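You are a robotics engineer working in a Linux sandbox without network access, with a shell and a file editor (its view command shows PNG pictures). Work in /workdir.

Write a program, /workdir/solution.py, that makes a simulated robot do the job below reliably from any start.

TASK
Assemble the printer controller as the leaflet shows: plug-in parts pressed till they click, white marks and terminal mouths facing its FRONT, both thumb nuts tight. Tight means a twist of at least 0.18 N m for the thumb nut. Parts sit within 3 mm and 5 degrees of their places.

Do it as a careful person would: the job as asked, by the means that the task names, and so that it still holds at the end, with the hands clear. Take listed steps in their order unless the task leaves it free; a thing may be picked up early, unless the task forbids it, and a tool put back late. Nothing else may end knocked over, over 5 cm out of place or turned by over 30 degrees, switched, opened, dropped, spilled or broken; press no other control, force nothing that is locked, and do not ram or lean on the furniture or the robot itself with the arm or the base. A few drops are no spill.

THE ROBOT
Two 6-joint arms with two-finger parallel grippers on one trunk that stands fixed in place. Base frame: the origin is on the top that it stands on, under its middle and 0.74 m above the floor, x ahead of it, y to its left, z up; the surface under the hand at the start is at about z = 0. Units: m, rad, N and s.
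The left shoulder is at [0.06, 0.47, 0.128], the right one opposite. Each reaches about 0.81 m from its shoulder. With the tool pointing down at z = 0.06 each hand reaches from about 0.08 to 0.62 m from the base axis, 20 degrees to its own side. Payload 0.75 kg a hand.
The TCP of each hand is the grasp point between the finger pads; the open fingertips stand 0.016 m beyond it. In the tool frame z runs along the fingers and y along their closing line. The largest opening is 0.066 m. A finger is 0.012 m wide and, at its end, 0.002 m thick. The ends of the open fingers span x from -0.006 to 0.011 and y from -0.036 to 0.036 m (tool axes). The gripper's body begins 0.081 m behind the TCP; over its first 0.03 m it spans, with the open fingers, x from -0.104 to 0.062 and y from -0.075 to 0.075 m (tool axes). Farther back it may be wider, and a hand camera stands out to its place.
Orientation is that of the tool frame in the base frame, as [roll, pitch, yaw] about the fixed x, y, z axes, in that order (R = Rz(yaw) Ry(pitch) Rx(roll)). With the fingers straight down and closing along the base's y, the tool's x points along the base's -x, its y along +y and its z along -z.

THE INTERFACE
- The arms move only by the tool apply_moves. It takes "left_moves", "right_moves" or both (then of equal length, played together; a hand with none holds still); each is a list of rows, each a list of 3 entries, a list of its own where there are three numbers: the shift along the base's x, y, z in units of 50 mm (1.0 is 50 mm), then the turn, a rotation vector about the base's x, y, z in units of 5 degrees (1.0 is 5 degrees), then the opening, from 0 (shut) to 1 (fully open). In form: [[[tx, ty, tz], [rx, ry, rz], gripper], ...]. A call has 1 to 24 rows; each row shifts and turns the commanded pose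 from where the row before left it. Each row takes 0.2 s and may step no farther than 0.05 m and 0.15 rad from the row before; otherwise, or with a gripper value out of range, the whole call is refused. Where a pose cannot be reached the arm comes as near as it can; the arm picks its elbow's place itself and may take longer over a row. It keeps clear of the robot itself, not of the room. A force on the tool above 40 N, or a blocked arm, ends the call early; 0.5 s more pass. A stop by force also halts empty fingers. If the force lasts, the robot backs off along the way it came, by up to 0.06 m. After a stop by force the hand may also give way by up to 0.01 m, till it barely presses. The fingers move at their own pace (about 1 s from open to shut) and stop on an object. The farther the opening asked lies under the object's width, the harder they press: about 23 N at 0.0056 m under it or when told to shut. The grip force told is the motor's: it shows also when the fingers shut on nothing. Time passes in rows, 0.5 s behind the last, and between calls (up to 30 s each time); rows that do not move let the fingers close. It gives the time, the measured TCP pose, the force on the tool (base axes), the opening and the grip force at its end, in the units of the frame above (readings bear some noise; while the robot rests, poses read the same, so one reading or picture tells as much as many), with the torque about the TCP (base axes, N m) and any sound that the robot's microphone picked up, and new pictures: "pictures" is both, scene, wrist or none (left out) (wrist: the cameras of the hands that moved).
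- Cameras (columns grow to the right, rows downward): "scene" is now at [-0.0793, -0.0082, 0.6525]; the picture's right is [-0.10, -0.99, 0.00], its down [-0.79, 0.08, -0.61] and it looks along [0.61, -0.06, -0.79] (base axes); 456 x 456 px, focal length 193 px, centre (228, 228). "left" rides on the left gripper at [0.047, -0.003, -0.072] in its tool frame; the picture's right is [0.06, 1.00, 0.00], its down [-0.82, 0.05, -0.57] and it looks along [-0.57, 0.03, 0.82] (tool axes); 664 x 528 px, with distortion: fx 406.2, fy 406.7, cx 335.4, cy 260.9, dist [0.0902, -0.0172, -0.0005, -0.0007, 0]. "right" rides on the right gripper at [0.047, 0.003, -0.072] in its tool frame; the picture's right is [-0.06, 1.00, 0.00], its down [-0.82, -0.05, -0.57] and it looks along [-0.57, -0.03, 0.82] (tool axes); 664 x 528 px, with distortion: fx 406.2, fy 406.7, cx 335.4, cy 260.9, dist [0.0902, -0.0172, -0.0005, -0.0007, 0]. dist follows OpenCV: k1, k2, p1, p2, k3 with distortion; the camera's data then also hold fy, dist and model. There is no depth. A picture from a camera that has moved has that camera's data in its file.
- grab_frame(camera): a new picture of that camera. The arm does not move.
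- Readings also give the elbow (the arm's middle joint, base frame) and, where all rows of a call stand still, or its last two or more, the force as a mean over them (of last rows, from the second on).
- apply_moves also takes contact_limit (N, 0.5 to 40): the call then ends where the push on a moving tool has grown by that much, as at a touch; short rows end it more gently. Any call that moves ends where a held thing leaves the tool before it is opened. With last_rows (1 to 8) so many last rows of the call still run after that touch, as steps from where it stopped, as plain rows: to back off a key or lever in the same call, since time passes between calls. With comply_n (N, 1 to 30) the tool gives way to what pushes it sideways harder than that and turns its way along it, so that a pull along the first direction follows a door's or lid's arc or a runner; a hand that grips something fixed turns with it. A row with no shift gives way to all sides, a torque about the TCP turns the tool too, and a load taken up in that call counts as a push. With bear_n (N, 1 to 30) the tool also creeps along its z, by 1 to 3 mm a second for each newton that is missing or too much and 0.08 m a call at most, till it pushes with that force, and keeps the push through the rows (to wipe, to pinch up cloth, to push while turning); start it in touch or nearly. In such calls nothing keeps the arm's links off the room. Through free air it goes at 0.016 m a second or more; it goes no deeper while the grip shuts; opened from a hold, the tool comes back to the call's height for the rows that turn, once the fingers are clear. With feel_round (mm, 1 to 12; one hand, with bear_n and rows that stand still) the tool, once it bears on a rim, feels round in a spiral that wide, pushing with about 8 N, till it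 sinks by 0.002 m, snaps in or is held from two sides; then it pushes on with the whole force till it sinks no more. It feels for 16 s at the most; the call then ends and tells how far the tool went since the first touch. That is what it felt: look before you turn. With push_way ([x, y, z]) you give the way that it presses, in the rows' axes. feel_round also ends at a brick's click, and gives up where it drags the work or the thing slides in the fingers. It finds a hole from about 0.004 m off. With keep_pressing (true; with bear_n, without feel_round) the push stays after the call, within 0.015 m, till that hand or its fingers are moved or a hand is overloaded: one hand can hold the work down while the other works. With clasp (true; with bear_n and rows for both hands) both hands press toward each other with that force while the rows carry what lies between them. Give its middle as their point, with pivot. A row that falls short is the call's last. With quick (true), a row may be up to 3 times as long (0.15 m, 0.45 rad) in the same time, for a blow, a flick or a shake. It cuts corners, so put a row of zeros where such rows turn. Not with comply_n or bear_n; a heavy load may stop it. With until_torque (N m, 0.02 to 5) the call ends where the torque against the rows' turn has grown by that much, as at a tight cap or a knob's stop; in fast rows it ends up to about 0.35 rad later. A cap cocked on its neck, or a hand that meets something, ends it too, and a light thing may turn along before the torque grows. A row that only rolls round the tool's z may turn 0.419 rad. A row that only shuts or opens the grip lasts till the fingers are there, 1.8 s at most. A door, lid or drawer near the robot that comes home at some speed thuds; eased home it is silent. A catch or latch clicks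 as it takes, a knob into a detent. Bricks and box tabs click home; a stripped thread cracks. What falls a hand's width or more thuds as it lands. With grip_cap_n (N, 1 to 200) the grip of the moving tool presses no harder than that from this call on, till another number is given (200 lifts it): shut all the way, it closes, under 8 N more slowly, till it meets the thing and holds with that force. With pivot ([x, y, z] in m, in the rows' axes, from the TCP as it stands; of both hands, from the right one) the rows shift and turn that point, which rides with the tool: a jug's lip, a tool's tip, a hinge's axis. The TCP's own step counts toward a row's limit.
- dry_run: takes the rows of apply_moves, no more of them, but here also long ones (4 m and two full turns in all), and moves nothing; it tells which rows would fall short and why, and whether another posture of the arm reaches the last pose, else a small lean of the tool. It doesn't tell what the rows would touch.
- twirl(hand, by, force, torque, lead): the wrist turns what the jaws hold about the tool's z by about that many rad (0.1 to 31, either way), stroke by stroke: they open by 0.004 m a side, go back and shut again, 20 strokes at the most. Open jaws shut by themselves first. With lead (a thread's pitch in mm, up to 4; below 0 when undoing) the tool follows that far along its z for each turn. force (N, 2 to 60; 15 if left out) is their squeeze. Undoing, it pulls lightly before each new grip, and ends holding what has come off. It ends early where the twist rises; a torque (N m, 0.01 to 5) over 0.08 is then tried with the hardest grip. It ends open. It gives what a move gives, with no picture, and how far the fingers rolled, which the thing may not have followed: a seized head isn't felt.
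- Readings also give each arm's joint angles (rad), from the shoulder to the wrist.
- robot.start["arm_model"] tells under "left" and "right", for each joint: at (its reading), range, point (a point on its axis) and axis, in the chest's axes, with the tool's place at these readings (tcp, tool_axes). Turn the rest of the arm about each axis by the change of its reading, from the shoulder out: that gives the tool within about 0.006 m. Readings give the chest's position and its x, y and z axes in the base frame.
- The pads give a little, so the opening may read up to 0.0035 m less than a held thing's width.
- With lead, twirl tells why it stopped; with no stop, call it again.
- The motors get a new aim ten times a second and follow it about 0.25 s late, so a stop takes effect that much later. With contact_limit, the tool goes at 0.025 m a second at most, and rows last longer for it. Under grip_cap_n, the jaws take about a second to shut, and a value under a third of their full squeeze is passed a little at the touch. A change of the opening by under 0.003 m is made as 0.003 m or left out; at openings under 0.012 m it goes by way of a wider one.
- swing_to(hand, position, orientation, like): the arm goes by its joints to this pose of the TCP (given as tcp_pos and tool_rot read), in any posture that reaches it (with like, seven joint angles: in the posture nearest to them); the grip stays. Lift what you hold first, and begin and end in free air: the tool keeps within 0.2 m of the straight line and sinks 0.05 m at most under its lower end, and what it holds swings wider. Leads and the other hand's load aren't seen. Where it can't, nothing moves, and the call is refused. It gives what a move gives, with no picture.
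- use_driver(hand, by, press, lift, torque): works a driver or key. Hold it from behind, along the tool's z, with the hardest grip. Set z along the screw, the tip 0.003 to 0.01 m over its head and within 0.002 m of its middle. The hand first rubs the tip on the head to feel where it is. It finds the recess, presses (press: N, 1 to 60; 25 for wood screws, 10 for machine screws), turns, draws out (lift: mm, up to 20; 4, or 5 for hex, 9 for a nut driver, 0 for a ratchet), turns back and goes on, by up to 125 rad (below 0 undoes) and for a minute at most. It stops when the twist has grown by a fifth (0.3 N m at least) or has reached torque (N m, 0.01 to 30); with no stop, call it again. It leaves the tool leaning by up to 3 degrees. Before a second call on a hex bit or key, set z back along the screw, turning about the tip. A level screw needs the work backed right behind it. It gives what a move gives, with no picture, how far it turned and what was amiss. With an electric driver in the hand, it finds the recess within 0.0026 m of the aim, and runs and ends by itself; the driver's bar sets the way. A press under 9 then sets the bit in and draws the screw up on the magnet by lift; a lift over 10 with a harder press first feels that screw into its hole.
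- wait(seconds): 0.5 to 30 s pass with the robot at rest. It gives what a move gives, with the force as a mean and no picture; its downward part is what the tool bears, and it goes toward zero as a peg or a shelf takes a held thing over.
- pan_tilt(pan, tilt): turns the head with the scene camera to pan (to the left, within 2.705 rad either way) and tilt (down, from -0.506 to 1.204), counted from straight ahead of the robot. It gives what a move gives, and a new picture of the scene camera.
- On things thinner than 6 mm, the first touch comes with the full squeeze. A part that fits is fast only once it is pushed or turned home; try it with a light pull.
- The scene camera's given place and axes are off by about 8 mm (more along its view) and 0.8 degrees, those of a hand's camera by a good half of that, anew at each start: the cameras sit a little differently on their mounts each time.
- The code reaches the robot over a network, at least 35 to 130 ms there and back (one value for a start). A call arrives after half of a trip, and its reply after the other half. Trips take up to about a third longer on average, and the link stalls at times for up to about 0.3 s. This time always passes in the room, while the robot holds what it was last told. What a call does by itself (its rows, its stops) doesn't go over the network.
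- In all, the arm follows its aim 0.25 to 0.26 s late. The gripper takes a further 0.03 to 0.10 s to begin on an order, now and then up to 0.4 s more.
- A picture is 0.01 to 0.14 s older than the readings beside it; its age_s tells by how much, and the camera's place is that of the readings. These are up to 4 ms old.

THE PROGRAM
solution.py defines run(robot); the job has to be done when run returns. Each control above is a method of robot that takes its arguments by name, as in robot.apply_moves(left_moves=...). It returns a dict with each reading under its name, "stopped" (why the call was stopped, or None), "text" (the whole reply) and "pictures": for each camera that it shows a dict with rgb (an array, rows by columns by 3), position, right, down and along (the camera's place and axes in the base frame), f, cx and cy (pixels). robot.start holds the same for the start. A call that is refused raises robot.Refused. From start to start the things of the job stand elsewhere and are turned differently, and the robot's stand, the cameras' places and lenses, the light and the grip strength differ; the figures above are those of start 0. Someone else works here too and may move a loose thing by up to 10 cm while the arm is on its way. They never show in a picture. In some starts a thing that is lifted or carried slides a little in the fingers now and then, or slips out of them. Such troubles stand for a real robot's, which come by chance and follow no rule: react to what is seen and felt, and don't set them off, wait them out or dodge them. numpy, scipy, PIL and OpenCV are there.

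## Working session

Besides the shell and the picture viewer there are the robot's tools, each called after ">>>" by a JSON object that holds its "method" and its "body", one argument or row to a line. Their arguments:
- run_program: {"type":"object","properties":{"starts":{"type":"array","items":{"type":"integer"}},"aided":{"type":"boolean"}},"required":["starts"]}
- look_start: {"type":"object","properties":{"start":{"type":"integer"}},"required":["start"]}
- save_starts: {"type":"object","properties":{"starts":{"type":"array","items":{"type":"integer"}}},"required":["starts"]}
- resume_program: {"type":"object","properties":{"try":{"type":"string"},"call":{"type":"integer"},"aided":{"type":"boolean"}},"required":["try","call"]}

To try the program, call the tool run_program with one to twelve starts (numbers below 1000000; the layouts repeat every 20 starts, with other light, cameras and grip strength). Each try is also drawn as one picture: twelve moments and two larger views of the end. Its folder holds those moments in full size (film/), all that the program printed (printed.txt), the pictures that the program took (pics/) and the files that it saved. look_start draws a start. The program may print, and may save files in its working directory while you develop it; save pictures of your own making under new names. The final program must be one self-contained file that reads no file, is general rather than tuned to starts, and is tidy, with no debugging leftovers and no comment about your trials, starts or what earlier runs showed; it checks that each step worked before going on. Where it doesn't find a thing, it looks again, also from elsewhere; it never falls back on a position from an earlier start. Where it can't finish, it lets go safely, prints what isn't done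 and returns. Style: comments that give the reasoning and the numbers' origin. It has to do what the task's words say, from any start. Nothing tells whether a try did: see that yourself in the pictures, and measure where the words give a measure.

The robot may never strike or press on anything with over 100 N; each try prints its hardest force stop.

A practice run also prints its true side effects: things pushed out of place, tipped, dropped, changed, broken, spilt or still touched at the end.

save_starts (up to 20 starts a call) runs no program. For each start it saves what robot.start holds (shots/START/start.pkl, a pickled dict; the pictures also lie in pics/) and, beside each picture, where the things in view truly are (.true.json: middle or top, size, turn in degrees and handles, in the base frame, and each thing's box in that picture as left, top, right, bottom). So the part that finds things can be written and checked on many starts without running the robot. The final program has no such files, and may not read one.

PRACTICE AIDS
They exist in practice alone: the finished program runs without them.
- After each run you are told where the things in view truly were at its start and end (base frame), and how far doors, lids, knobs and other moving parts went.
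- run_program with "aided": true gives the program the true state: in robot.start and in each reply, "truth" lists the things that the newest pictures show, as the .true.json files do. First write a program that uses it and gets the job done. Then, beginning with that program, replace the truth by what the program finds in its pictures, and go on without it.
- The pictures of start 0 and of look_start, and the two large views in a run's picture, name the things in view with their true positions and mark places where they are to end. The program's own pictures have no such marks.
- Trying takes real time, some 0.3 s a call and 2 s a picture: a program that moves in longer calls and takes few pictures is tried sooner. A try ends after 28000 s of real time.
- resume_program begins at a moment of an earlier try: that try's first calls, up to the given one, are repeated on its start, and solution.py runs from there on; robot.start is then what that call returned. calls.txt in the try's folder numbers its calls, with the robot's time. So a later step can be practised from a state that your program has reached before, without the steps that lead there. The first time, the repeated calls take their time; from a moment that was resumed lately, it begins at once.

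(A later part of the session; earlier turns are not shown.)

```bash
cd /workdir; cat src/d_view.py; cat src/j_grasps.py
```

```text
# --------------------------------------------------------------- pictures

def ramp(value, lo, hi):
    return np.clip((value - lo) / (hi - lo), 0, 1)


def tint_of(colours):
    """Brightness, and the tint as red against green and blue against yellow."""
    r, g, b = np.moveaxis(colours, -1, 0)
    light = (r + g + b) / 3
    return light, np.stack([r - g, b - (r + g) / 2], -1) / (3 * light[..., None] + .12)


def likeness(colours):
    """How well each colour fits each material, from 0 to 1, along a new last axis.

    Colours are in units of the kit board's own colour, which takes out the
    camera's cast and gain. Shading then changes only the brightness, and glare
    or blur only the saturation, so the coloured materials go by their hue.
    """
    light, shade = tint_of(colours)
    u, v = np.moveaxis(shade, -1, 0)
    strength, hue = np.hypot(u, v), np.arctan2(v, u) / DEG

    def tint(middle, half, least):
        off = abs((hue - middle + 180) % 360 - 180)
        return ramp(strength, .5 * least, 1.4 * least) * ramp(off, half + 7, half - 7)

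    plain = ramp(strength, .2, .1)
    nothing = np.zeros_like(light)
    return np.stack([nothing, tint(108, 24, .14), tint(54, 28, .11), tint(205, 38, .1), tint(-33, 18, .26),
                     tint(-64, 14, .22), plain * ramp(light, .75, .35),
                     ramp(strength, .12, .06) * ramp(light, .9, 1.3), ramp(strength, .1, .04), nothing], -1)


class View:
    """An undistorted picture with the camera's pose and the pixels that nothing hides."""
    lens_maps = {}

    def __init__(self, picture, T, white=(160, 160, 160)):
        self.T, self.white = T, np.float32(white)
        self.f = np.array([picture["f"], picture.get("fy", picture["f"])])
        self.c = np.array([picture["cx"], picture["cy"]])
        rgb = np.ascontiguousarray(picture["rgb"][..., :3])
        self.size = np.array(rgb.shape[1::-1])
        lens = (*self.f, *self.c, *picture.get("dist", (0, 0, 0, 0)))
        if lens not in self.lens_maps:
            K = np.array([[lens[0], 0, lens[2]], [0, lens[1], lens[3]], [0, 0, 1]])
            self.lens_maps[lens] = cv2.initUndistortRectifyMap(
                K, np.array(lens[4:], float), None, K, rgb.shape[1::-1], cv2.CV_32FC2)[0]
        source = self.lens_maps[lens]
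        self.rgb = cv2.GaussianBlur(cv2.remap(rgb, source, None, cv2.INTER_CUBIC), (0, 0), .6)
        self.free = self.lit = ((source > 4) & (source < self.size - 5)).all(2).astype(np.uint8)

    def project(self, P):
        return P[..., :2] / np.maximum(P[..., 2:], 1e-4) * self.f + self.c

    def pixels(self, world_points):
        return self.project(app(inv(self.T), world_points))

    def rays(self, px):
        return np.concatenate([(px - self.c) / self.f, np.ones(px.shape[:-1] + (1,))], -1)

    def on_level(self, px, z):
        way = self.rays(px) @ self.T[:3, :3].T
        return self.T[:3, 3] + way * (z - self.T[2, 3]) / np.minimum(way[..., 2:], -.05)

    def is_free(self, px):
        u, v = np.moveaxis(np.clip(px + .5, 0, self.size - 1).astype(int), -1, 0)
        return self.free[v, u] > 0

    def shows(self, P):
        return (P[..., 2] > .015) & self.is_free(self.project(P))

    def colours(self, px):
        count = px[..., 0].size
        grid = np.resize(np.float32(px).reshape(-1, 2), (count // 1024 + 1, 1024, 2))
        found = cv2.remap(self.rgb, grid, None, cv2.INTER_LINEAR).reshape(-1, 3)[:count]
        return found.reshape(px.shape[:-1] + (3,)) / self.white

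    def cover(self, pieces, M, margin=3):
        """Mask of the pixels that these pieces cover, with a margin in pixels."""
        mask = np.zeros_like(self.free)
        for lo, hi, _, _ in pieces:
            P = app(M, np.vstack([lo, hi]) * MM)
            ahead = P[:, 2] > .01
            if ahead.any():
                a, b = P[ahead][:, None], P[~ahead][None]
                cuts = a + (b - a) * ((a[..., 2:] - .01) / (a[..., 2:] - b[..., 2:]))
                px = self.project(np.vstack([P[ahead], cuts.reshape(-1, 3)]))
                cv2.fillConvexPoly(mask, cv2.convexHull(np.int32(np.round(px))), 1)
        return cv2.dilate(mask, cv2.getStructuringElement(cv2.MORPH_ELLIPSE, (2 * margin + 1,) * 2))

    def hide(self, pieces, M, margin=3):
        self.free = self.free & (1 - self.cover(pieces, M, margin))


def seek_edges(view, px, normal, material, reach):
    """How far along its normal each expected edge lies in the picture, and how sure that is.

    Of the steps in colour within reach, the one is taken whose two sides look
    most like the materials that belong there. Otherwise the close edges of a
    socket's wall or of a fin would all settle on the same strong step.
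    """
    steps = np.arange(-reach - 2, reach + 3)
    line = px[:, None] + steps[None, :, None] * normal[:, None]
    colours, rows = view.colours(line), np.arange(len(px))
    fits = likeness(colours)
    first, second = fits[rows, :, material[0]], fits[rows, :, material[1]]
    lead = first - second
    gate = .15 + (lead[:, :-4] + lead[:, 1:-3] - lead[:, 3:-1] - lead[:, 4:]) / 2
    crease = (material[0] == material[1]) & (material[0] != ANY) & (material[0] < DARK)
    gate[crease] = .4 * np.minimum(first[crease, :-4], first[crease, 4:])
    slope = norm(colours[:, 2:] - colours[:, :-2]) / 2
    left, middle, right = slope[:, :-2], slope[:, 1:-1], slope[:, 2:]
    merit = (middle >= left) * (middle > right) * view.is_free(line[:, 2:-2]) * np.sqrt(middle) * gate
    best = (merit * np.exp(-(steps[2:-2] / reach) ** 2)).argmax(1)
    left, middle, right, merit = (a[rows, best] for a in (left, middle, right, merit))
    fine = np.clip(.5 * (left - right) / np.minimum(left - 2 * middle + right, -1e-6), -.5, .5)
    return best - reach + fine, ramp(middle, .015, .06) * ramp(merit, 0, .1)


def nudge(T, step, pivot):
    """T shifted by step[:3] and turned by step[3:] about the pivot."""
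    R = rot(step[3:])
    return pose(R, pivot - R @ pivot + step[:3]) @ T


def gap_between(T, T0, pivot):
    """The step that nudges T0 into T."""
    D = T @ inv(T0)
    return np.concatenate([(D[..., :3, :3] @ pivot[..., None])[..., 0] + D[..., :3, 3] - pivot,
                           rotvec(D[..., :3, :3])], -1)


class Fit:
    """The pose at which a solid's edges lie on those of one or more pictures.

    leeway tells how far (m, rad) it may well be from the first guess, or from the
    expected pose; it holds the pose in the ways that the pictures leave open. T is the result, agreed
    the share of edge points found within a pixel and count their number, and
    firmness the information on a nudge about pivot.
    """

    def __init__(self, solid, views, T, reaches=(6, 4, 3, 2), leeway=(.01, .3), pivot=None, expected=None):
        self.T, self.agreed, self.count = T, 0., 0
        self.pivot = app(T, solid.middle) if pivot is None else pivot
        self.firmness = np.zeros((6, 6))
        hold = np.repeat(leeway, 6 // len(leeway)) ** -2.
        for reach in reaches:
            found = [self.match(solid, view, reach) for view in views]
            found = [f for f in found if f is not None]
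            if not found:
                return
            for scale in (.5, .33, .25):
                misses, J, sure = (np.concatenate(a) for a in zip(*(self.misses(*f[:-1]) for f in found)))
                # Neighbouring points share their errors: each counts like a miss of 2 pixels.
                weight = sure / (1 + (misses / max(.7, scale * reach)) ** 2) ** 2 / 4
                self.firmness = J.T @ (J * weight[:, None])
                pull = J.T @ (weight * misses) - hold * gap_between(self.T, T if expected is None else expected, self.pivot)
                self.T = nudge(self.T, np.linalg.solve(self.firmness + np.diag(hold), pull), self.pivot)
            # A crease within one material may well be too faint to see; it counts only where it shows.
            due = (sure > .2) | np.concatenate([f[-1] for f in found])
            self.count = due.sum()
            self.agreed = np.sum((abs(misses) < 1) & (sure > .2)) / max(self.count, 1)

    @property
    def merit(self):
        return self.count * (2 * self.agreed - 1)

    def match(self, solid, view, reach):
        M = inv(view.T) @ self.T
        i, normal, material = solid.edges(view, M)
        if len(i) < 8:
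            return None
        px = view.project(app(M, solid.points[i]))
        off, sure = seek_edges(view, px, normal, material, reach)
        return view, solid.points[i], normal, px + off[:, None] * normal, sure, material[0] != material[1]

    def misses(self, view, points, normal, target, sure):
        world = app(self.T, points)
        P = app(inv(view.T), world)
        slope = normal * view.f / P[:, 2:]
        slope = np.c_[slope, -np.sum(slope * P[:, :2], 1) / P[:, 2]] @ view.T[:3, :3].T
        return (np.sum((target - view.project(P)) * normal, 1),
                np.c_[slope, np.cross(world - self.pivot, slope)], sure)


def grid(*axes):
    return np.stack(np.meshgrid(*axes, indexing="ij"), -1).reshape(-1, len(axes))


def best_changes(view, things, changes, count=1):
    """Of many changes to the camera frame, those under which the things' colours fall into place.

    things are pairs of a solid and its pose. The test is a coarse one, made a
    few pixels to either side of each edge, to bring Fit within its reach.
    """
    points, normals, materials = [], [], []
    for solid, T in things:
        M = inv(view.T) @ T
        i, normal, material = solid.edges(view, M)
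        keep = material[0] != material[1]
        points.append(app(M, solid.points[i[keep]]))
        normals.append(normal[keep])
        materials.append(material.T[keep])
    points, normals, materials = np.vstack(points), np.vstack(normals), np.vstack(materials)
    if len(points) < 20:
        return []
    few = np.linspace(0, len(points) - 1, min(len(points), 250)).astype(int)
    points, normals, (a, b) = points[few], normals[few], materials[few].T
    fits = likeness(cv2.GaussianBlur(view.rgb, (0, 0), 1.5)[::2, ::2] / view.white) * view.free[::2, ::2, None]
    scores = []
    for some in np.array_split(changes, len(changes) // 1000 + 1):
        px, score = view.project(app(some, points)), 0
        for side in (-1, 1):
            u, v = np.moveaxis(np.clip(px + 3 * side * normals, 0, view.size - 1).astype(int) // 2, -1, 0)
            score = score + side * (fits[v, u, b] - fits[v, u, a]).mean(1)
        scores.append(score)
    scores, best = np.concatenate(scores), []
    probe = view.project(app(changes, points[::50]))
    for _ in range(count):
        k = scores.argmax()
        best.append(changes[k])
        scores[norm(probe - probe[k]).max(1) < 15] = -9
    return best


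# ----------------------------------------------------------------- grasps
TIP = np.array([3.5, 0, 16]) * MM       # the middle of the fingers' ends, in the tool frame


class Grasps:
    """The ways to hold a kind of part: tool poses in its frame, with width and cost.

    The fingers close along one of its axes and come from any side. A grasp
    counts if the pads get a fair patch of flat face, and nothing that stands
    out farther is within 1.5 mm of their outline.
    """

    def __init__(self, kind):
        tools, widths, areas = [], [], []
        offsets = grid([-2.5, 0, 2.5], [0], [-1, 1.5, 4, 7]) * MM
        if kind is NUT:     # it is to be turned about the tool's z
            offsets[:, 0] = (offsets[:, 0] * .3 + TIP[0])
        approaches = DOWN @ about(Y, np.arange(48) * 7.5 * DEG)
        if not kind.round:
            approaches = np.vstack([other @ approaches @ half for other in rot([0 * X, X * np.pi / 2, Z * np.pi / 2])
                                    for half in about(Z, [0, np.pi])])
        for grip in kind.grips:
            cloud = skin(kind.pieces, 1)
            cloud = cloud[norm(cloud - grip) < .035] - grip
            for R in approaches:
                x, y, z = np.moveaxis(np.float32(cloud @ R)[None] - np.float32(offsets - TIP)[:, None], -1, 0) / MM
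                out = np.maximum(z - 16, np.maximum(-1.6 - .366 * (16 - z) - x, x - 8.5 - .172 * (16 - z)))
                lo, hi = np.where(out < 1.5, y, 99).min(1), np.where(out < 1.5, y, -99).max(1)
                area = np.minimum(*(np.sum((out < -.7) & (abs(y - end[:, None]) < .5), 1) for end in (lo, hi)))
                for k in np.flatnonzero((area >= 10) & (hi - lo < 50)):
                    tools.append(pose(R, grip + R @ (offsets[k] - TIP + (lo[k] + hi[k]) / 2 * MM * Y)))
                    widths.append((hi[k] - lo[k]) * MM)
                    areas.append(area[k])
        self.tools, self.widths, self.areas = np.array(tools), np.array(widths), np.array(areas)
        self.costs = 8 / np.sqrt(np.minimum(self.areas, 130)) - .7


@functools.cache
def grasps_of(kind):
    return Grasps(kind)


def hand_cost(room, tools, widths):
    """The cost of the hand's lean and of its nearness to things, with the fingers this far apart."""
    lean = angle(tools[:, :3, 2], -Z)
    cost = np.where(lean < 56 * DEG, (lean / (45 * DEG)) ** 2, np.inf)
    for batch in np.array_split(np.flatnonzero(np.isfinite(cost)), len(tools) // 500 + 1):
        T = np.float32(tools[batch])
        palm = app(T, np.float32(PALM_SKIN))
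        free = room.clear(palm, 8, 6) & room.clear(palm - .04 * T[:, None, :3, 2], 8, 6)
        cost[batch] += np.where(free, .4 * ~room.clear(palm, 16, 12), np.inf)
        batch, T = batch[free], T[free]
        half = np.float32(widths[batch, None] / 2) * T[:, :3, 1]
        points = np.hstack([app(T, np.float32(FINGER_SKIN * [1, side, 1])) + side * half[:, None] for side in (-1, 1)])
        cost[batch] += np.where(room.clear(points, 1, .3), .3 * ~room.clear(points, 2, 1.8) + .3 * ~room.clear(points, 4, .3), np.inf)
    return cost


def reach_cost(arm, tools):
    """The cost of nearness to the joints' limits, at these poses and some way above them."""
    q = arm.joints_for(np.stack([tools, shifted(tools, .03 * Z)]))
    return np.where(usable(q, -.1).all(0), .5 * ~usable(q).all(0) + .3 * ~usable(q, .2).all(0), np.inf)


GAPS = (3.5 * MM, 2 * MM)       # between each finger and the part, before it is gripped
RELEASE_GAP = 1.8 * MM
# A push down on leaning fingers bends the soft wrist, and so jams the part.
PRESSING_LEAN = 17 * DEG


def option_costs(arms, room, kind, poses, gaps, which=slice(None)):
    """For each arm and grasp: the least cost of the hand at one of these poses of the part, that pose and the gap."""
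    grasps = grasps_of(kind)
    tools = poses[:, None] @ grasps.tools[which]
    widths = np.broadcast_to(grasps.widths[which], tools.shape[:2])
    cost = np.full((len(gaps), len(poses), len(arms), tools.shape[1]), np.inf)
    steep = np.nonzero(tools[..., 2, 2] < -.55)
    if len(steep[0]):
        reach = np.array([reach_cost(arm, tools[steep]) for arm in arms]).T
        near = np.isfinite(reach).any(1)
        i, j = steep[0][near], steep[1][near]
        for k, gap in enumerate(gaps):
            cost[k, i, :, j] = reach[near] + (hand_cost(room, tools[i, j], widths[i, j] + 2 * gap) + .7 * k)[:, None]
    return cost


class Move:
    """One arm takes the part, seen as lying at start, by a grasp and brings it to end.

    held is the part's pose in the tool frame: at first as planned, then as seen;
    agreed tells how well that fitted the picture.
    """

    def __init__(self, cost, arm, kind, g, start, gap, end, final):
        grasps = grasps_of(kind)
        self.cost, self.arm, self.kind, self.start, self.gap, self.end, self.final = cost, arm, kind, start, gap, end, final
        self.grasp, self.width, self.held = grasps.tools[g], grasps.widths[g], inv(grasps.tools[g])
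        self.agreed = 0.


def plan_move(arms, room, part, seat, spots, doubt):
    """The first move of the cheapest way from where the part lies to its seat, or None.

    Where no one grasp suits both ends, or only an awkward one, the part is first
    set down at one of the spots: turned, stood up or within the other arm's reach.
    doubt is added at random to the grasps' costs, so that a second try differs from the first.
    """
    kind, grasps = part.kind, grasps_of(part.kind)
    starts, seats = part.T @ kind.turns, seat @ kind.turns
    taking = option_costs(arms, room, kind, starts, GAPS)
    seating = 1.5 * option_costs(arms, room, kind, seats, [RELEASE_GAP])[0]
    lean = angle((seat @ grasps.tools)[:, :3, 2], -Z)
    if kind is NUT:
        seating[..., lean > DEG] = np.inf
    elif kind in PLUGS:     # a leaning hand has to let go and take it again to press it
        seating += 1.5 * (lean > PRESSING_LEAN)
    take = taking.min((0, 1)) + grasps.costs + doubt * np.random.default_rng(int(doubt * 100)).random(len(grasps.costs))
    give = seating.min(0) + .5 * grasps.costs

    def move(cost, a, g, end, final):
        gap, start = np.unravel_index(taking[:, :, a, g].argmin(), taking.shape[:2])
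        return Move(cost, arms[a], kind, g, starts[start], GAPS[gap], end, final)

    a, g = np.unravel_index((take + give).argmin(), take.shape)
    best = move(take[a, g] + give[a, g], a, g, seats[seating[:, a, g].argmin()], True)
    setting_down, bare = 2., Room([])
    if best.cost < setting_down + take.min() + give.min() or kind.solid.radius > .05 or not len(spots):
        return best if np.isfinite(best.cost) else None
    places = np.array([flat(*spot, yaw) for spot in spots for yaw in np.arange(12) * 30 * DEG])

    def via(T, before, gap):
        """Costs by place, arm and grasp, for the few grasps that suit both the bare floor and the other end."""
        some = np.flatnonzero(np.isfinite(before).any(0) & ((T @ grasps.tools)[:, 2, 2] < -.55))
        rough = before[:, some] + hand_cost(bare, T @ grasps.tools[some], grasps.widths[some])
        some = some[np.unique(np.argsort(rough)[:, :20])]
        return some, before[:, some] + option_costs(arms, room, kind, places @ T, [gap], some)[0]

    for rest, tipping in kind.rests:
        if tipping < 14 * DEG:
            continue
        # Where even a second move would not do, each step toward upright counts as progress.
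        tilt = angle((rest @ kind.alike)[:, :3, 2], Z).min()
        onward = np.min([via(rest @ same, give + .5 * grasps.costs, GAPS[0])[1].min((1, 2), initial=12 + 2 * tilt)
                         for same in kind.alike], 0)
        for release, awry in kind.releases(rest, tipping):
            some, cost = via(release, take, GAPS[0])
            if len(some):
                cost += onward[:, None, None] + setting_down + awry
                k, a, g = np.unravel_index(cost.argmin(), cost.shape)
                if cost[k, a, g] < best.cost:
                    best = move(cost[k, a, g], a, some[g], places[k] @ release, False)
    return best if np.isfinite(best.cost) else None
```

```bash
cd /workdir; cat src/k_bench.py; cat src/c_models.py; cat dev/hd7.py; cat dev/ck.py
```

```text
# ------------------------------------------------------------------ bench

class Bench:
    """What is known of the table: the arms' errors, the large things and the small parts."""
    PARKED = {side: ik(side, pose(DOWN, (.3, SHOULDER[side][1], .25))) for side in SHOULDER}
    USUAL = (-.06, -.46), (.58, .2)     # the small parts' half of the kit board and the table round it

    def __init__(self, robot):
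        self.robot = robot
        self.arms = {side: Arm(robot, side) for side in SHOULDER}
        self.left, self.right = self.arms.values()
        self.places, self.leaflet = {}, None
        self.parts, self.hints = [], []     # hints are spots of a part's colour that no part fitted
        self.mounted = []                   # pairs of a kind and its pose on the chassis
        self.absent = None                  # the large thing that is in a hand
        self.glances = 0                    # seeds the choice of viewpoints, so that each look differs

    def things(self, without=()):
        things = [(ROBOT, np.eye(4)), (LEAFLET, self.leaflet)]
        things += [(LANDMARKS[name].pieces, T) for name, T in self.places.items() if name not in (*without, self.absent)]
        things += [(kind.pieces, self.places["chassis"] @ T) for kind, T in self.mounted]
        return things + [(part.kind.pieces, part.T) for part in self.parts if part not in without]

    def room(self, without=()):
        return Room(self.things(without))

    def park(self, arm):
        if abs(arm.q - self.PARKED[arm.side]).max() > .1:
            arm.travel(self.room(), self.PARKED[arm.side])

    def make_way_for(self, arm):
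        self.park(self.left if arm is self.right else self.right)

    def look_over(self):
        """With the arms out of the way, find the large things from the head."""
        unknown = Room([(ROBOT, np.eye(4)), ([block(350, 0, 500, 900, 0, 80, DARK)], np.eye(4))])
        for arm in self.arms.values():
            arm.travel(unknown, self.PARKED[arm.side])
        for pan, tilt in ((0, 1.05), (0, .9), (.2, 1.15), (-.2, 1.15)):
            self.robot.pan_tilt(pan=pan, tilt=tilt)
            self.robot.wait(seconds=.5)
            found = overview(self.robot.grab_frame(camera="scene")["pictures"]["scene"])
            if found:
                view, self.places = found
                self.leaflet = find_leaflet(view, self.places["kit"]).T
                return
        raise Trouble("the kit is not in sight")

    def varied_shots(self, arm, targets, count):
        """Pictures of these places from postures as unlike each other as can be."""
        room = self.room()
        q, _ = arm.viewpoints(room, np.repeat(targets, 400, 0), .25, 32)
        q = q[abs(q[:, 5]) < 2]
        weighed, chosen = q * [4, 3, 2, 1.5, 2, 1], [arm.effort(q).argmin()]
        while len(chosen) < count:
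            chosen.append(norm(weighed[:, None] - weighed[chosen]).min(1).argmax())
        shots, q = [], list(q[chosen])
        while q:
            arm.travel(room, q.pop(arm.effort(np.array(q)).argmin()), 32)
            shots.append(arm.look())
        return shots

    def bare_points(self):
        """Points of the kit board on which none of the large things stands."""
        points = app(self.places["kit"], grid(np.arange(-.35, .351, .01), np.arange(-.13, .131, .01), [0]))
        return points[self.room().height(points, 16) < KIT_TOP + MM]

    def calibrate(self):
        """Let each hand camera look at the large things, and so find their places and the arms' errors."""
        arms, rough, bare = list(self.arms.values()), dict(self.places), self.bare_points()
        kit = rough["kit"]
        middle, shots, sightings = self.places["chassis"][:3, 3], [], []
        for arm, side in ((self.left, -1), (self.right, 1)):
            targets = np.vstack([app(self.places["kit"], [(side * x, y, 0) for x in (.2, .28) for y in (-.06, .04)]), middle])
            own = self.varied_shots(arm, targets, 8)
            if arm is self.left:
                self.park(arm)
            seen = [(shot, app(inv(shot.T), bare)) for shot in own]
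            arm.white = arm.white * bare_colour(np.vstack([s.colours(s.project(P[s.shows(P)])) for s, P in seen]))
            sightings += sight_fingers([shot.refresh() for shot in own])
            shots += own
        known, votes = list(sightings), dict.fromkeys(self.places, 0)
        adjust(arms, self.places, rough, sightings)
        for shot in shots:
            unsure = len({id(s.q) for s in sightings if s.arm is shot.arm}) < 4
            sightings += sight_landmarks(shot.refresh(), self.places, votes, unsure)
            for name in [name for name in votes if votes[name] < 0]:
                votes[name], rough[name] = -votes[name], rough[name] @ HALF_TURN
                for s in sightings:
                    s.M = s.M @ HALF_TURN if s.name == name else s.M
            adjust(arms, self.places, rough, sightings)
        # Now that the arms are known, every match starts close to the truth.
        sightings = known + [s for shot in shots for s in sight_landmarks(shot.refresh(), self.places, votes, False)]
        misses = norm(adjust(arms, self.places, rough, sightings))
        self.leaflet = self.places["kit"] @ (HALF_TURN if rough["kit"][:3, 0] @ kit[:3, 0] < 0 else np.eye(4)) @ inv(kit) @ self.leaflet
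        trace("calibrated", arms={a.side: (a.given_mount, a.errors, a.white) for a in arms}, places=dict(self.places), leaflet=self.leaflet, misses=misses, votes=votes, names=[(s.arm.side, s.name) for s in sightings])  #dev
        return [shot.refresh() for shot in shots]

    def take_stock(self, shots, points):
        """Put the small parts that these pictures show at these points in the place of those known there."""
        tree = cKDTree(points[:, :2])
        self.parts = [part for part in self.parts if tree.query(part.middle[:2])[0] > 3 * MM]
        self.hints = [hint for hint in self.hints if tree.query(hint[1][:2])[0] > 3 * MM]
        things = [(KIT[1:] if pieces is KIT else pieces, T) for pieces, T in self.things()]
        found, hints = find_parts([Evidence(shot, things) for shot in shots], self.room(self.parts), points)
        self.parts += [part for part in found if all(norm(part.middle - old.middle) > .009 for old in self.parts)]
        self.hints += hints
        trace("stock", parts=[(p.kind.name, p.T, p.worth, p.agreed, p.lead) for p in found], shots=len(shots))  #dev

    def survey(self, lower, upper, distance=.23, shots=()):
        """Look at every point of this stretch of table from two sides, and find the parts there."""
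        arm = self.left if lower[1] + upper[1] > .08 else self.right
        self.make_way_for(arm)
        self.glances += 1
        room, rng, shots = self.room(), np.random.default_rng(self.glances), list(shots)
        points = grid(*(np.arange(a, b, .02) for a, b in zip(lower, upper)), [0])
        points[:, 2] = room.height(points) + .008
        points = points[points[:, 2] < .04]
        arm.set_opening(arm.OPEN)
        q, cameras = arm.viewpoints(room, rng.choice(points, 1500), distance, 32, self.glances)
        cameras = np.vstack([np.reshape([shot.T for shot in shots], (-1, 4, 4)), cameras])
        P, eyes = app(inv(cameras), points), cameras[:, :3, 3]
        sees = (shots or [arm.look()])[0].shows(P) & (norm(P) < distance + .07) & room.in_sight(eyes, points)
        ways, first, count = unit(eyes[:, None] - points), np.zeros_like(points), np.zeros(len(points))
        chosen = []
        for k in range(len(shots) + min(25, len(q))):
            news = sees & (count < 2) & (np.sum(ways * first, -1) < np.cos(15 * DEG))
            if k >= len(shots):
                k = news.sum(1).argmax()
                if news[k].sum() < 3:
                    break
                chosen.append(q[k - len(shots)])
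            first[news[k]] = ways[k, news[k]]
            count += news[k]
        while chosen:
            path = arm.route(room, chosen.pop(arm.effort(np.array(chosen)).argmin()), 32)
            if path is not None:
                arm.follow(path)
                shots.append(arm.look())
        self.take_stock(shots, grid(*(np.arange(a, b, .003) for a, b in zip(lower, upper)), [0]))

    def look_round(self, point):
        """Survey as far as someone may have moved a part, or as it may have bounced."""
        self.survey(point[:2] - .12, point[:2] + .12, .19)

    def close_shots(self, point, count=3, distance=.14, unlike=()):
        """Pictures of this point from near by, from sides well apart from each other and from earlier shots."""
        self.glances += 1
        room, options = self.room(), []
        top = np.append(point[:2], max(point[2], room.height(point)))
        for arm in self.arms.values():
            if not len(arm.load):
                q, cameras = arm.viewpoints(room, np.tile(point, (1500, 1)), distance, 16, self.glances)
                free = room.in_sight(cameras[:, :3, 3], top[None])[:, 0]
                at_hand = abs(arm.q - self.PARKED[arm.side]).max() > .1
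                options.append((min(free.sum(), 300) * (2.5 if at_hand else 1), arm, q[free], unit(cameras[free, :3, 3] - point)))
        _, arm, q, ways = max(options, key=lambda option: option[0])
        if len(q) < 10:
            if distance > .33:
                raise Trouble("a place cannot be looked at")
            return self.close_shots(point, count, distance + .03, unlike)
        self.make_way_for(arm)
        arm.opening, shots = arm.OPEN, list(unlike)
        for _ in range(count):
            apart = np.min([np.full(len(q), 40 * DEG)] + [angle(ways, shot.T[:3, 3] - point) for shot in shots], 0)
            k = (apart - .15 * arm.effort(q) - ramp(angle(ways, Z), 35 * DEG, 80 * DEG)).argmax()
            arm.travel(room, q[k])
            shots.append(arm.look())
        return shots

    def inspect(self, point, kind):
        """The part of this kind at the point, or None; its neighbours are noted too."""
        points, shots = grid(*[np.arange(-.04, .04, .003)] * 2, [0]), []
        for _ in range(2):
            shots = self.close_shots(point, unlike=shots)
            self.take_stock(shots, points[norm(points) < .04] + point * [1, 1, 0])
            near = [part for part in self.parts if part.kind is kind and norm(part.middle - point) < .03]
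            part = min(near, key=lambda part: norm(part.middle - point), default=None)
            if part is None or part.lead > .1 and part.agreed > .55:
                break
        return part

    def searches(self, kind):
        """Look for a kind of part ever farther afield, pausing after each look."""
        x, y = self.places["chassis"][:2, 3]
        for stretch in (None, self.USUAL, ((x - .1, y - .13), (x + .1, y + .13), .17), ((-.06, .1), (.62, .5)),
                        ((.15, -.7), (.7, -.4)), ((-.06, -.46), (.3, .1), .18), ((.28, -.46), (.62, .1), .18)):
            if stretch:
                yield self.survey(*stretch)
            for colour, point in [hint for hint in self.hints if hint[0] in kind.colours][:6]:
                yield self.inspect(point, kind)

    def solid_of(self, name):
        if name != "chassis":
            return LANDMARKS[name]
        return Solid(CHASSIS + [piece for kind, T in self.mounted for piece in moved(kind.pieces, T)], 2)

    def find_again(self, name, point):
        """Find a large thing within 0.13 m of the point, turned by up to 45 degrees from how it was last seen."""
        solid, last = self.solid_of(name), self.places[name]
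        last = flat(*point[:2], last[2, 3], yaw_of(last))
        steps = grid(*[np.arange(-.13, .131, .004)] * 2, np.arange(-45, 46, 3) * DEG)
        moves = pose(about(Z, steps[:, 2]), steps * [1, 1, 0])
        for distance in (.26, .32):
            shots = self.close_shots(point, 2, distance)
            fits = [Fit(solid, shots, self.places[name], (12, 8, 5, 3, 2), (.01, .05))]
            if fits[0].agreed < .55:
                for shot in shots:
                    M = inv(shot.T) @ last
                    fits += [Fit(solid, shots, shot.T @ change @ M, (16, 12, 8, 5, 3, 2), (.02, .2))
                             for change in best_changes(shot, [(solid, last)], M @ moves @ inv(M), 4)]
            fit = max(fits, key=lambda fit: fit.merit * (fit.count > 150))
            trace("found", name=name, T=fit.T, T0=self.places[name], agreed=fit.agreed, count=fit.count)  #dev
            if fit.agreed > .48 and fit.count > 150:
                self.places[name] = flat(*fit.T[:2, 3], KIT_TOP, yaw_of(fit.T)) if name == "chassis" else fit.T
                return fit.T
        raise Trouble(f"the {name} is not in sight")

    def spots(self):
        """Free, level places to set a part down at: one that both arms reach, and one for each alone."""
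        room = self.room()
        points = grid(np.arange(.12, .5, .01), np.arange(-.35, .351, .01), [0])
        points[:, 2] = room.height(points)
        ring = grid(*[np.arange(-.02, .021, .01)] * 2, [0])
        level = (room.height(points[:, None] + ring).min(1) > points[:, 2] - MM) & (points[:, 2] < KIT_TOP + MM)
        points = points[level & (room.height(points, 32) < points[:, 2] + MM)]
        crowded = .05 * (room.height(points, 50) > points[:, 2] + .012)
        return [points[(norm(points[:, :2] - near) + crowded).argmin()] for near in ((.24, 0), (.3, -.2), (.3, .2))]


# ----------------------------------------------------------------- models
# The sizes (mm) are those of the parts' outlines as the cameras see them; rounded
# edges make some up to 0.5 mm smaller than the parts. Frames: x to the right and
# y to the back as seen from the FRONT, z up.
HALF_TURN = pose(about(Z, np.pi))
KIT_TOP = 9 * MM
POCKETS = ([(155 + 46 * k, 30, 23, 25) for k in range(5)] + [(175, -35, 22, 28)]
           + [(x, -35, 9, 21) for x in (250, 305)] + [(165 + 50 * k, -100, 20, 14) for k in range(4)])
KIT = ([block(0, 0, 740, 300, -9, 0, GREY), block(-5, -137.5, 110, 15, 0, .05, WHITE)]
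       + [wall for x, y, wide, deep in POCKETS for wall in walls(x, y, wide + .3, deep + .3, 2.3, 0, 9, DARK)]
       + [rod(x, 100, 5, 0, 9, HIDDEN, sides=6) for x in (160, 210, 265, 325)]
       # The rails on which the main board and the fan bridge lie.
       + [block(x, y, 6.5, deep, 0, 10, HIDDEN) for x, y, deep in
          ((-186, -62.5, 101), (-316, -62.5, 101), (-196, 85, 41), (-306, 85, 41))])
LEAFLET = moved([block(0, 0, 426, 2, 0, 305, WHITE)], pose(about(X, -29 * DEG)))

STUDS = [(-84, 40), (84, 40)]
DRIVER_SOCKETS = [(x, 42) for x in (-54, -27, 0, 27, 54)]
TERMINAL_SOCKETS = [(x, -44) for x in (-54, -18, 18, 54)]
MODULE_SOCKET, RED_SOCKET, BLUE_SOCKET = (-66, -2), (46, -2), (74, -2)

CHASSIS = ([block(0, 0, 216, 148, 0, 6, DARK)] + walls(0, 0, 200, 132.3, 3.3, 6, 16.5, DARK)
           + [block(0, y, 186, 7.2, 6, 13, DARK) for y in (-54.6, 0, 54.6)]
           + [rod(*stud, 13.1, 6, 13, BRASS, sides=6) for stud in STUDS]
           + [rod(*stud, 5.6, 13, 65, GREY) for stud in STUDS])


def mark(x, y, wide, deep, z):
    return block(x, y, wide, deep, z, z + .05, WHITE)


def fins(y, count, pitch, thick, deep, z0, z1, z2, material):
    """A heat sink: its base reaches from z0 to z1, its fins up to z2."""
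    return [block(0, y, (count - 1) * pitch + thick, deep, z0, z1, material)] + [
        block((k - (count - 1) / 2) * pitch, y, thick, deep, z1, z2, material) for k in range(count)]


# The main board's origin lies in its top face.
BOARD = ([block(0, 0, 192, 124, -2, 0, GREEN), block(-35, -3, 14.4, 14.4, 0, .6, DARK)]
         + [wall for socket in DRIVER_SOCKETS for wall in walls(*socket, 22, 23.8, 2, 0, 7, DARK)]
         + [mark(x, 28.3, 14.4, 3.6, 0) for x, _ in DRIVER_SOCKETS]
         + walls(*MODULE_SOCKET, 20.8, 26.8, 2, 0, 7, DARK) + [mark(-66, -17, 14.4, 3.6, 0)]
         + walls(*RED_SOCKET, 8.2, 20, 1.8, 0, 7.5, RED) + walls(*BLUE_SOCKET, 8.2, 20, 1.8, 0, 7.5, BLUE)
         + [wall for socket in TERMINAL_SOCKETS for wall in walls(*socket, 19.2, 13.1, 1.8, 0, 7.5, GREEN)]
         + [rod(*stud, 7.3, 0, .05, GREY) for stud in STUDS] + [rod(x, -44, 7, 0, 9, DARK) for x in (-84, 84)]
         + fins(-3.1, 9, 4.3, 1.8, 17.8, 0, 4.6, 22, GREY))
BRIDGE = ([block(0, 0, 192, 44, 0, 4, RED), block(0, 0, 40, 40, 4, 16, DARK), rod(0, 0, 13.5, 4, 16.05, GREY)]
          + [rod(x, 0, 7.5, 0, 4.05, GREY) for x, _ in STUDS])
LANDMARKS = {"kit": Solid(KIT, 2.5), "chassis": Solid(CHASSIS, 2.5), "board": Solid(BOARD, 2), "bridge": Solid(BRIDGE, 1.5)}

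# The small parts have their origin in the middle of their lower end.
DRIVER_SHAPE = ([block(0, 0, 17, 19, 0, 6, DARK), block(0, 0, 21.1, 24.9, 6, 7.7, PURPLE), mark(0, -10.3, 14.3, 4, 7.7)]
                + fins(1.4, 5, 3.18, 1.45, 14.7, 7.7, 11, 20.3, BLUE))
MODULE_SHAPE = [block(0, 0, 16, 22, 0, 6, DARK), block(0, 0, 22, 28.9, 6, 7.7, BLUE), mark(0, -12.4, 14.2, 4, 7.7),
                block(0, 1.85, 17.5, 19.8, 7.7, 17.2, GREY)]
TERMINAL_SHAPE = ([block(0, 0, 17.55, 12.7, 6.75, 21.2, GREEN), block(0, 0, 13.75, 7.6, 0, 6.75, GREEN)]
                  + [block(x, -6.35, 5, .1, 10.8, 16.4, DARK) for x in (-4.2, 4.2)]
                  + [rod(x, 0, 5.05, 20, 21.75, GREY) for x in (-4.2, 4.2)])
PILLAR_SHAPE = [rod(0, 0, 14, 0, 34, WHITE), rod(0, 0, 6.6, -.05, 34.05, GREY)]
NUT_SHAPE = [rod(0, 0, 25.4, 5, 15, DARK), rod(0, 0, 14, 0, 5, DARK), rod(0, 0, 9.1, -.05, 15.05, BRASS),
             rod(0, 0, 6.2, -.1, 15.1, GREY)]


def fuse_shape(colour):
    return [block(0, 0, 5.4, 18.55, 6.35, 18.55, colour), block(0, 0, 2.3, 5.2, 2.35, 6.35, colour)] + [
        block(0, y, 1, 4.85, 0, 6.35, GREY) for y in (-5, 5)]


def finger_section(z, width):
    """A finger's cross-section at the tool's z: it widens from its tip toward the slide."""
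    back = 16 - z
    return outline(-1.6 - .366 * back, 8.5 + .172 * back,
                   width / 2 + .1 * back, width / 2 + 1.5 + .52 * back, z)


def fingers(width):
    """Both fingers in the tool frame at this opening (mm). Only their ends have clear edges."""
    a = np.arange(16) * np.pi / 8
    ring = np.c_[15.5 + 9.5 * np.cos(a), np.full(16, width / 2), -43 - 9.5 * np.sin(a)]
    one = [loft(finger_section(-24, width), finger_section(16, width), DARK),
           loft(finger_section(-62, width), finger_section(-24, width), HIDDEN),
           loft(ring + [0, 5, 0], ring + [0, 60, 0], HIDDEN, True),
           block(-2, width / 2 + 38, 50, 60, -64, -46, HIDDEN)]
    return one + [(lo[::-1] * [1, -1, 1], hi[::-1] * [1, -1, 1], m, s) for lo, hi, m, s in one]
from hd6 import *
H=pickle.load(open('held4.pkl','rb'))
def decide(d,useB,pm=.012,pt=.004):
    sc=(d['A']+d['B'])/2 if useB and len(d['B']) else d['A']
    near=sc[0,norm(sh)<=1.2*MM].max(); tot=sc-pm*norm(sh)/MM-pt*abs(turns)[:,None]; j,k=np.unravel_index(tot.argmax(),tot.shape)
    return near,tot[j,k]-near,sc[j,k],sh[k][[0,2]]/MM,turns[j]
for useB in (0,1):
    print('learned' if useB else 'model only'); G=[];N=[]
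    for d in H:
        if useB and not len(d['B']): continue
        near,gain,sc,s,t=decide(d,useB); good=norm(d['err'])<.002 and d['dt']<4
        if good: G.append(gain); N.append(near)
        if (not good and (norm(d['err'])>.0028 or d['dt']>6)) and not useB and d['k']==0 or gain>(.02 if good else -9) and (useB or good) and (good or norm(d['moved'])>.0023 or d['dt']>6): print(' ','ok ' if good else 'BAD',d['run'][-7:],d['n'],d['k'],d['name'][:8],'err',(d['err']/MM).round(1)[[0,2]],'dt %.0f'%d['dt'],'| near %.2f gain %.2f sc %.2f'%(near,gain,sc),s,t)
    print(np.percentile(G,[50,95,99,100]),np.percentile(N,[0,1,5,50]))
import pickle,glob,traceback
ALL=KINDS+[MAIN_BOARD,FAN_BRIDGE]
def checkpoint(b):
    r=b.robot.wait(seconds=.5)
    for a in b.arms.values(): a.note(r)
    d=dict(arms={h:(a.given_mount,a.errors,a.white,a.slack,a.opening,a.aimed) for h,a in b.arms.items()},places=b.places,leaflet=b.leaflet,glances=b.glances,hints=b.hints,
      parts=[(ALL.index(p.kind),p.T,p.merit,p.agreed,p.lead) for p in b.parts],mounted=[(ALL.index(k),T) for k,T in b.mounted],done=[SEATS.index(s) for s in b.done],key=np.r_[r['left_tcp_pos'],r['right_tcp_pos'],r['clock']*1e-4])
    os.makedirs('/workdir/dev/ckpt',exist_ok=True); pickle.dump(d,open('/workdir/dev/ckpt/%d_%d.pkl'%(os.getpid(),r['clock']*10),'wb')); trace('ckpt',done=len(b.done),clock=r['clock'],**{k:d[k] for k in('arms','places','leaflet','parts','mounted')})
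def restore(robot):
    r=robot.start
    if r['clock']<1: return None
    key=np.r_[r['left_tcp_pos'],r['right_tcp_pos'],r['clock']*1e-4]; d=min((pickle.load(open(f,'rb')) for f in glob.glob('/workdir/dev/ckpt/*.pkl')),key=lambda d:norm(d['key']-key)); print('restored',norm(d['key']-key))
    r['pictures']={h:dict(right=X,down=Y,along=Z,position=0*X) for h in SHOULDER}; b=Job(robot)
    for h,(m,e,w,s,o,*R) in d['arms'].items(): a=b.arms[h]; a.aimed=R[0] if R else None; a.given_mount,a.white,a.slack,a.opening=m,w,s,o; a.set_errors(e)
    b.places,b.leaflet,b.glances,b.hints=d['places'],d['leaflet'],d['glances'],d.get('hints',[]); b.parts=[Part(ALL[p[0]],*p[1:4]) for p in d['parts']]; b.mounted=[(ALL[k],T) for k,T in d['mounted']]; b.done=[SEATS[k] for k in d['done']]
    trace('ckpt',done=len(b.done),clock=r['clock'],**{k:d[k] for k in('arms','places','leaflet','parts','mounted')}); return b
def practise(robot,which,stop=True):
    b=restore(robot)
    try:
        if b is None: b=Job(robot); b.prepare(); checkpoint(b)
        for k in which:
            seat=SEATS[k]
            if seat in b.done: continue
            trace('seat',k=k,name=seat.kind.name)
            try: b.fill(seat)
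            except Hopeless as e:
                print(k,e); trace('trouble',text='HOPELESS %s'%e)
                if stop or k==0: return
                b.recover()
            checkpoint(b)
        b.finish()
    except Exception as e:
        print(traceback.format_exc()[-900:]); trace('trouble',text=traceback.format_exc()[-900:])
```

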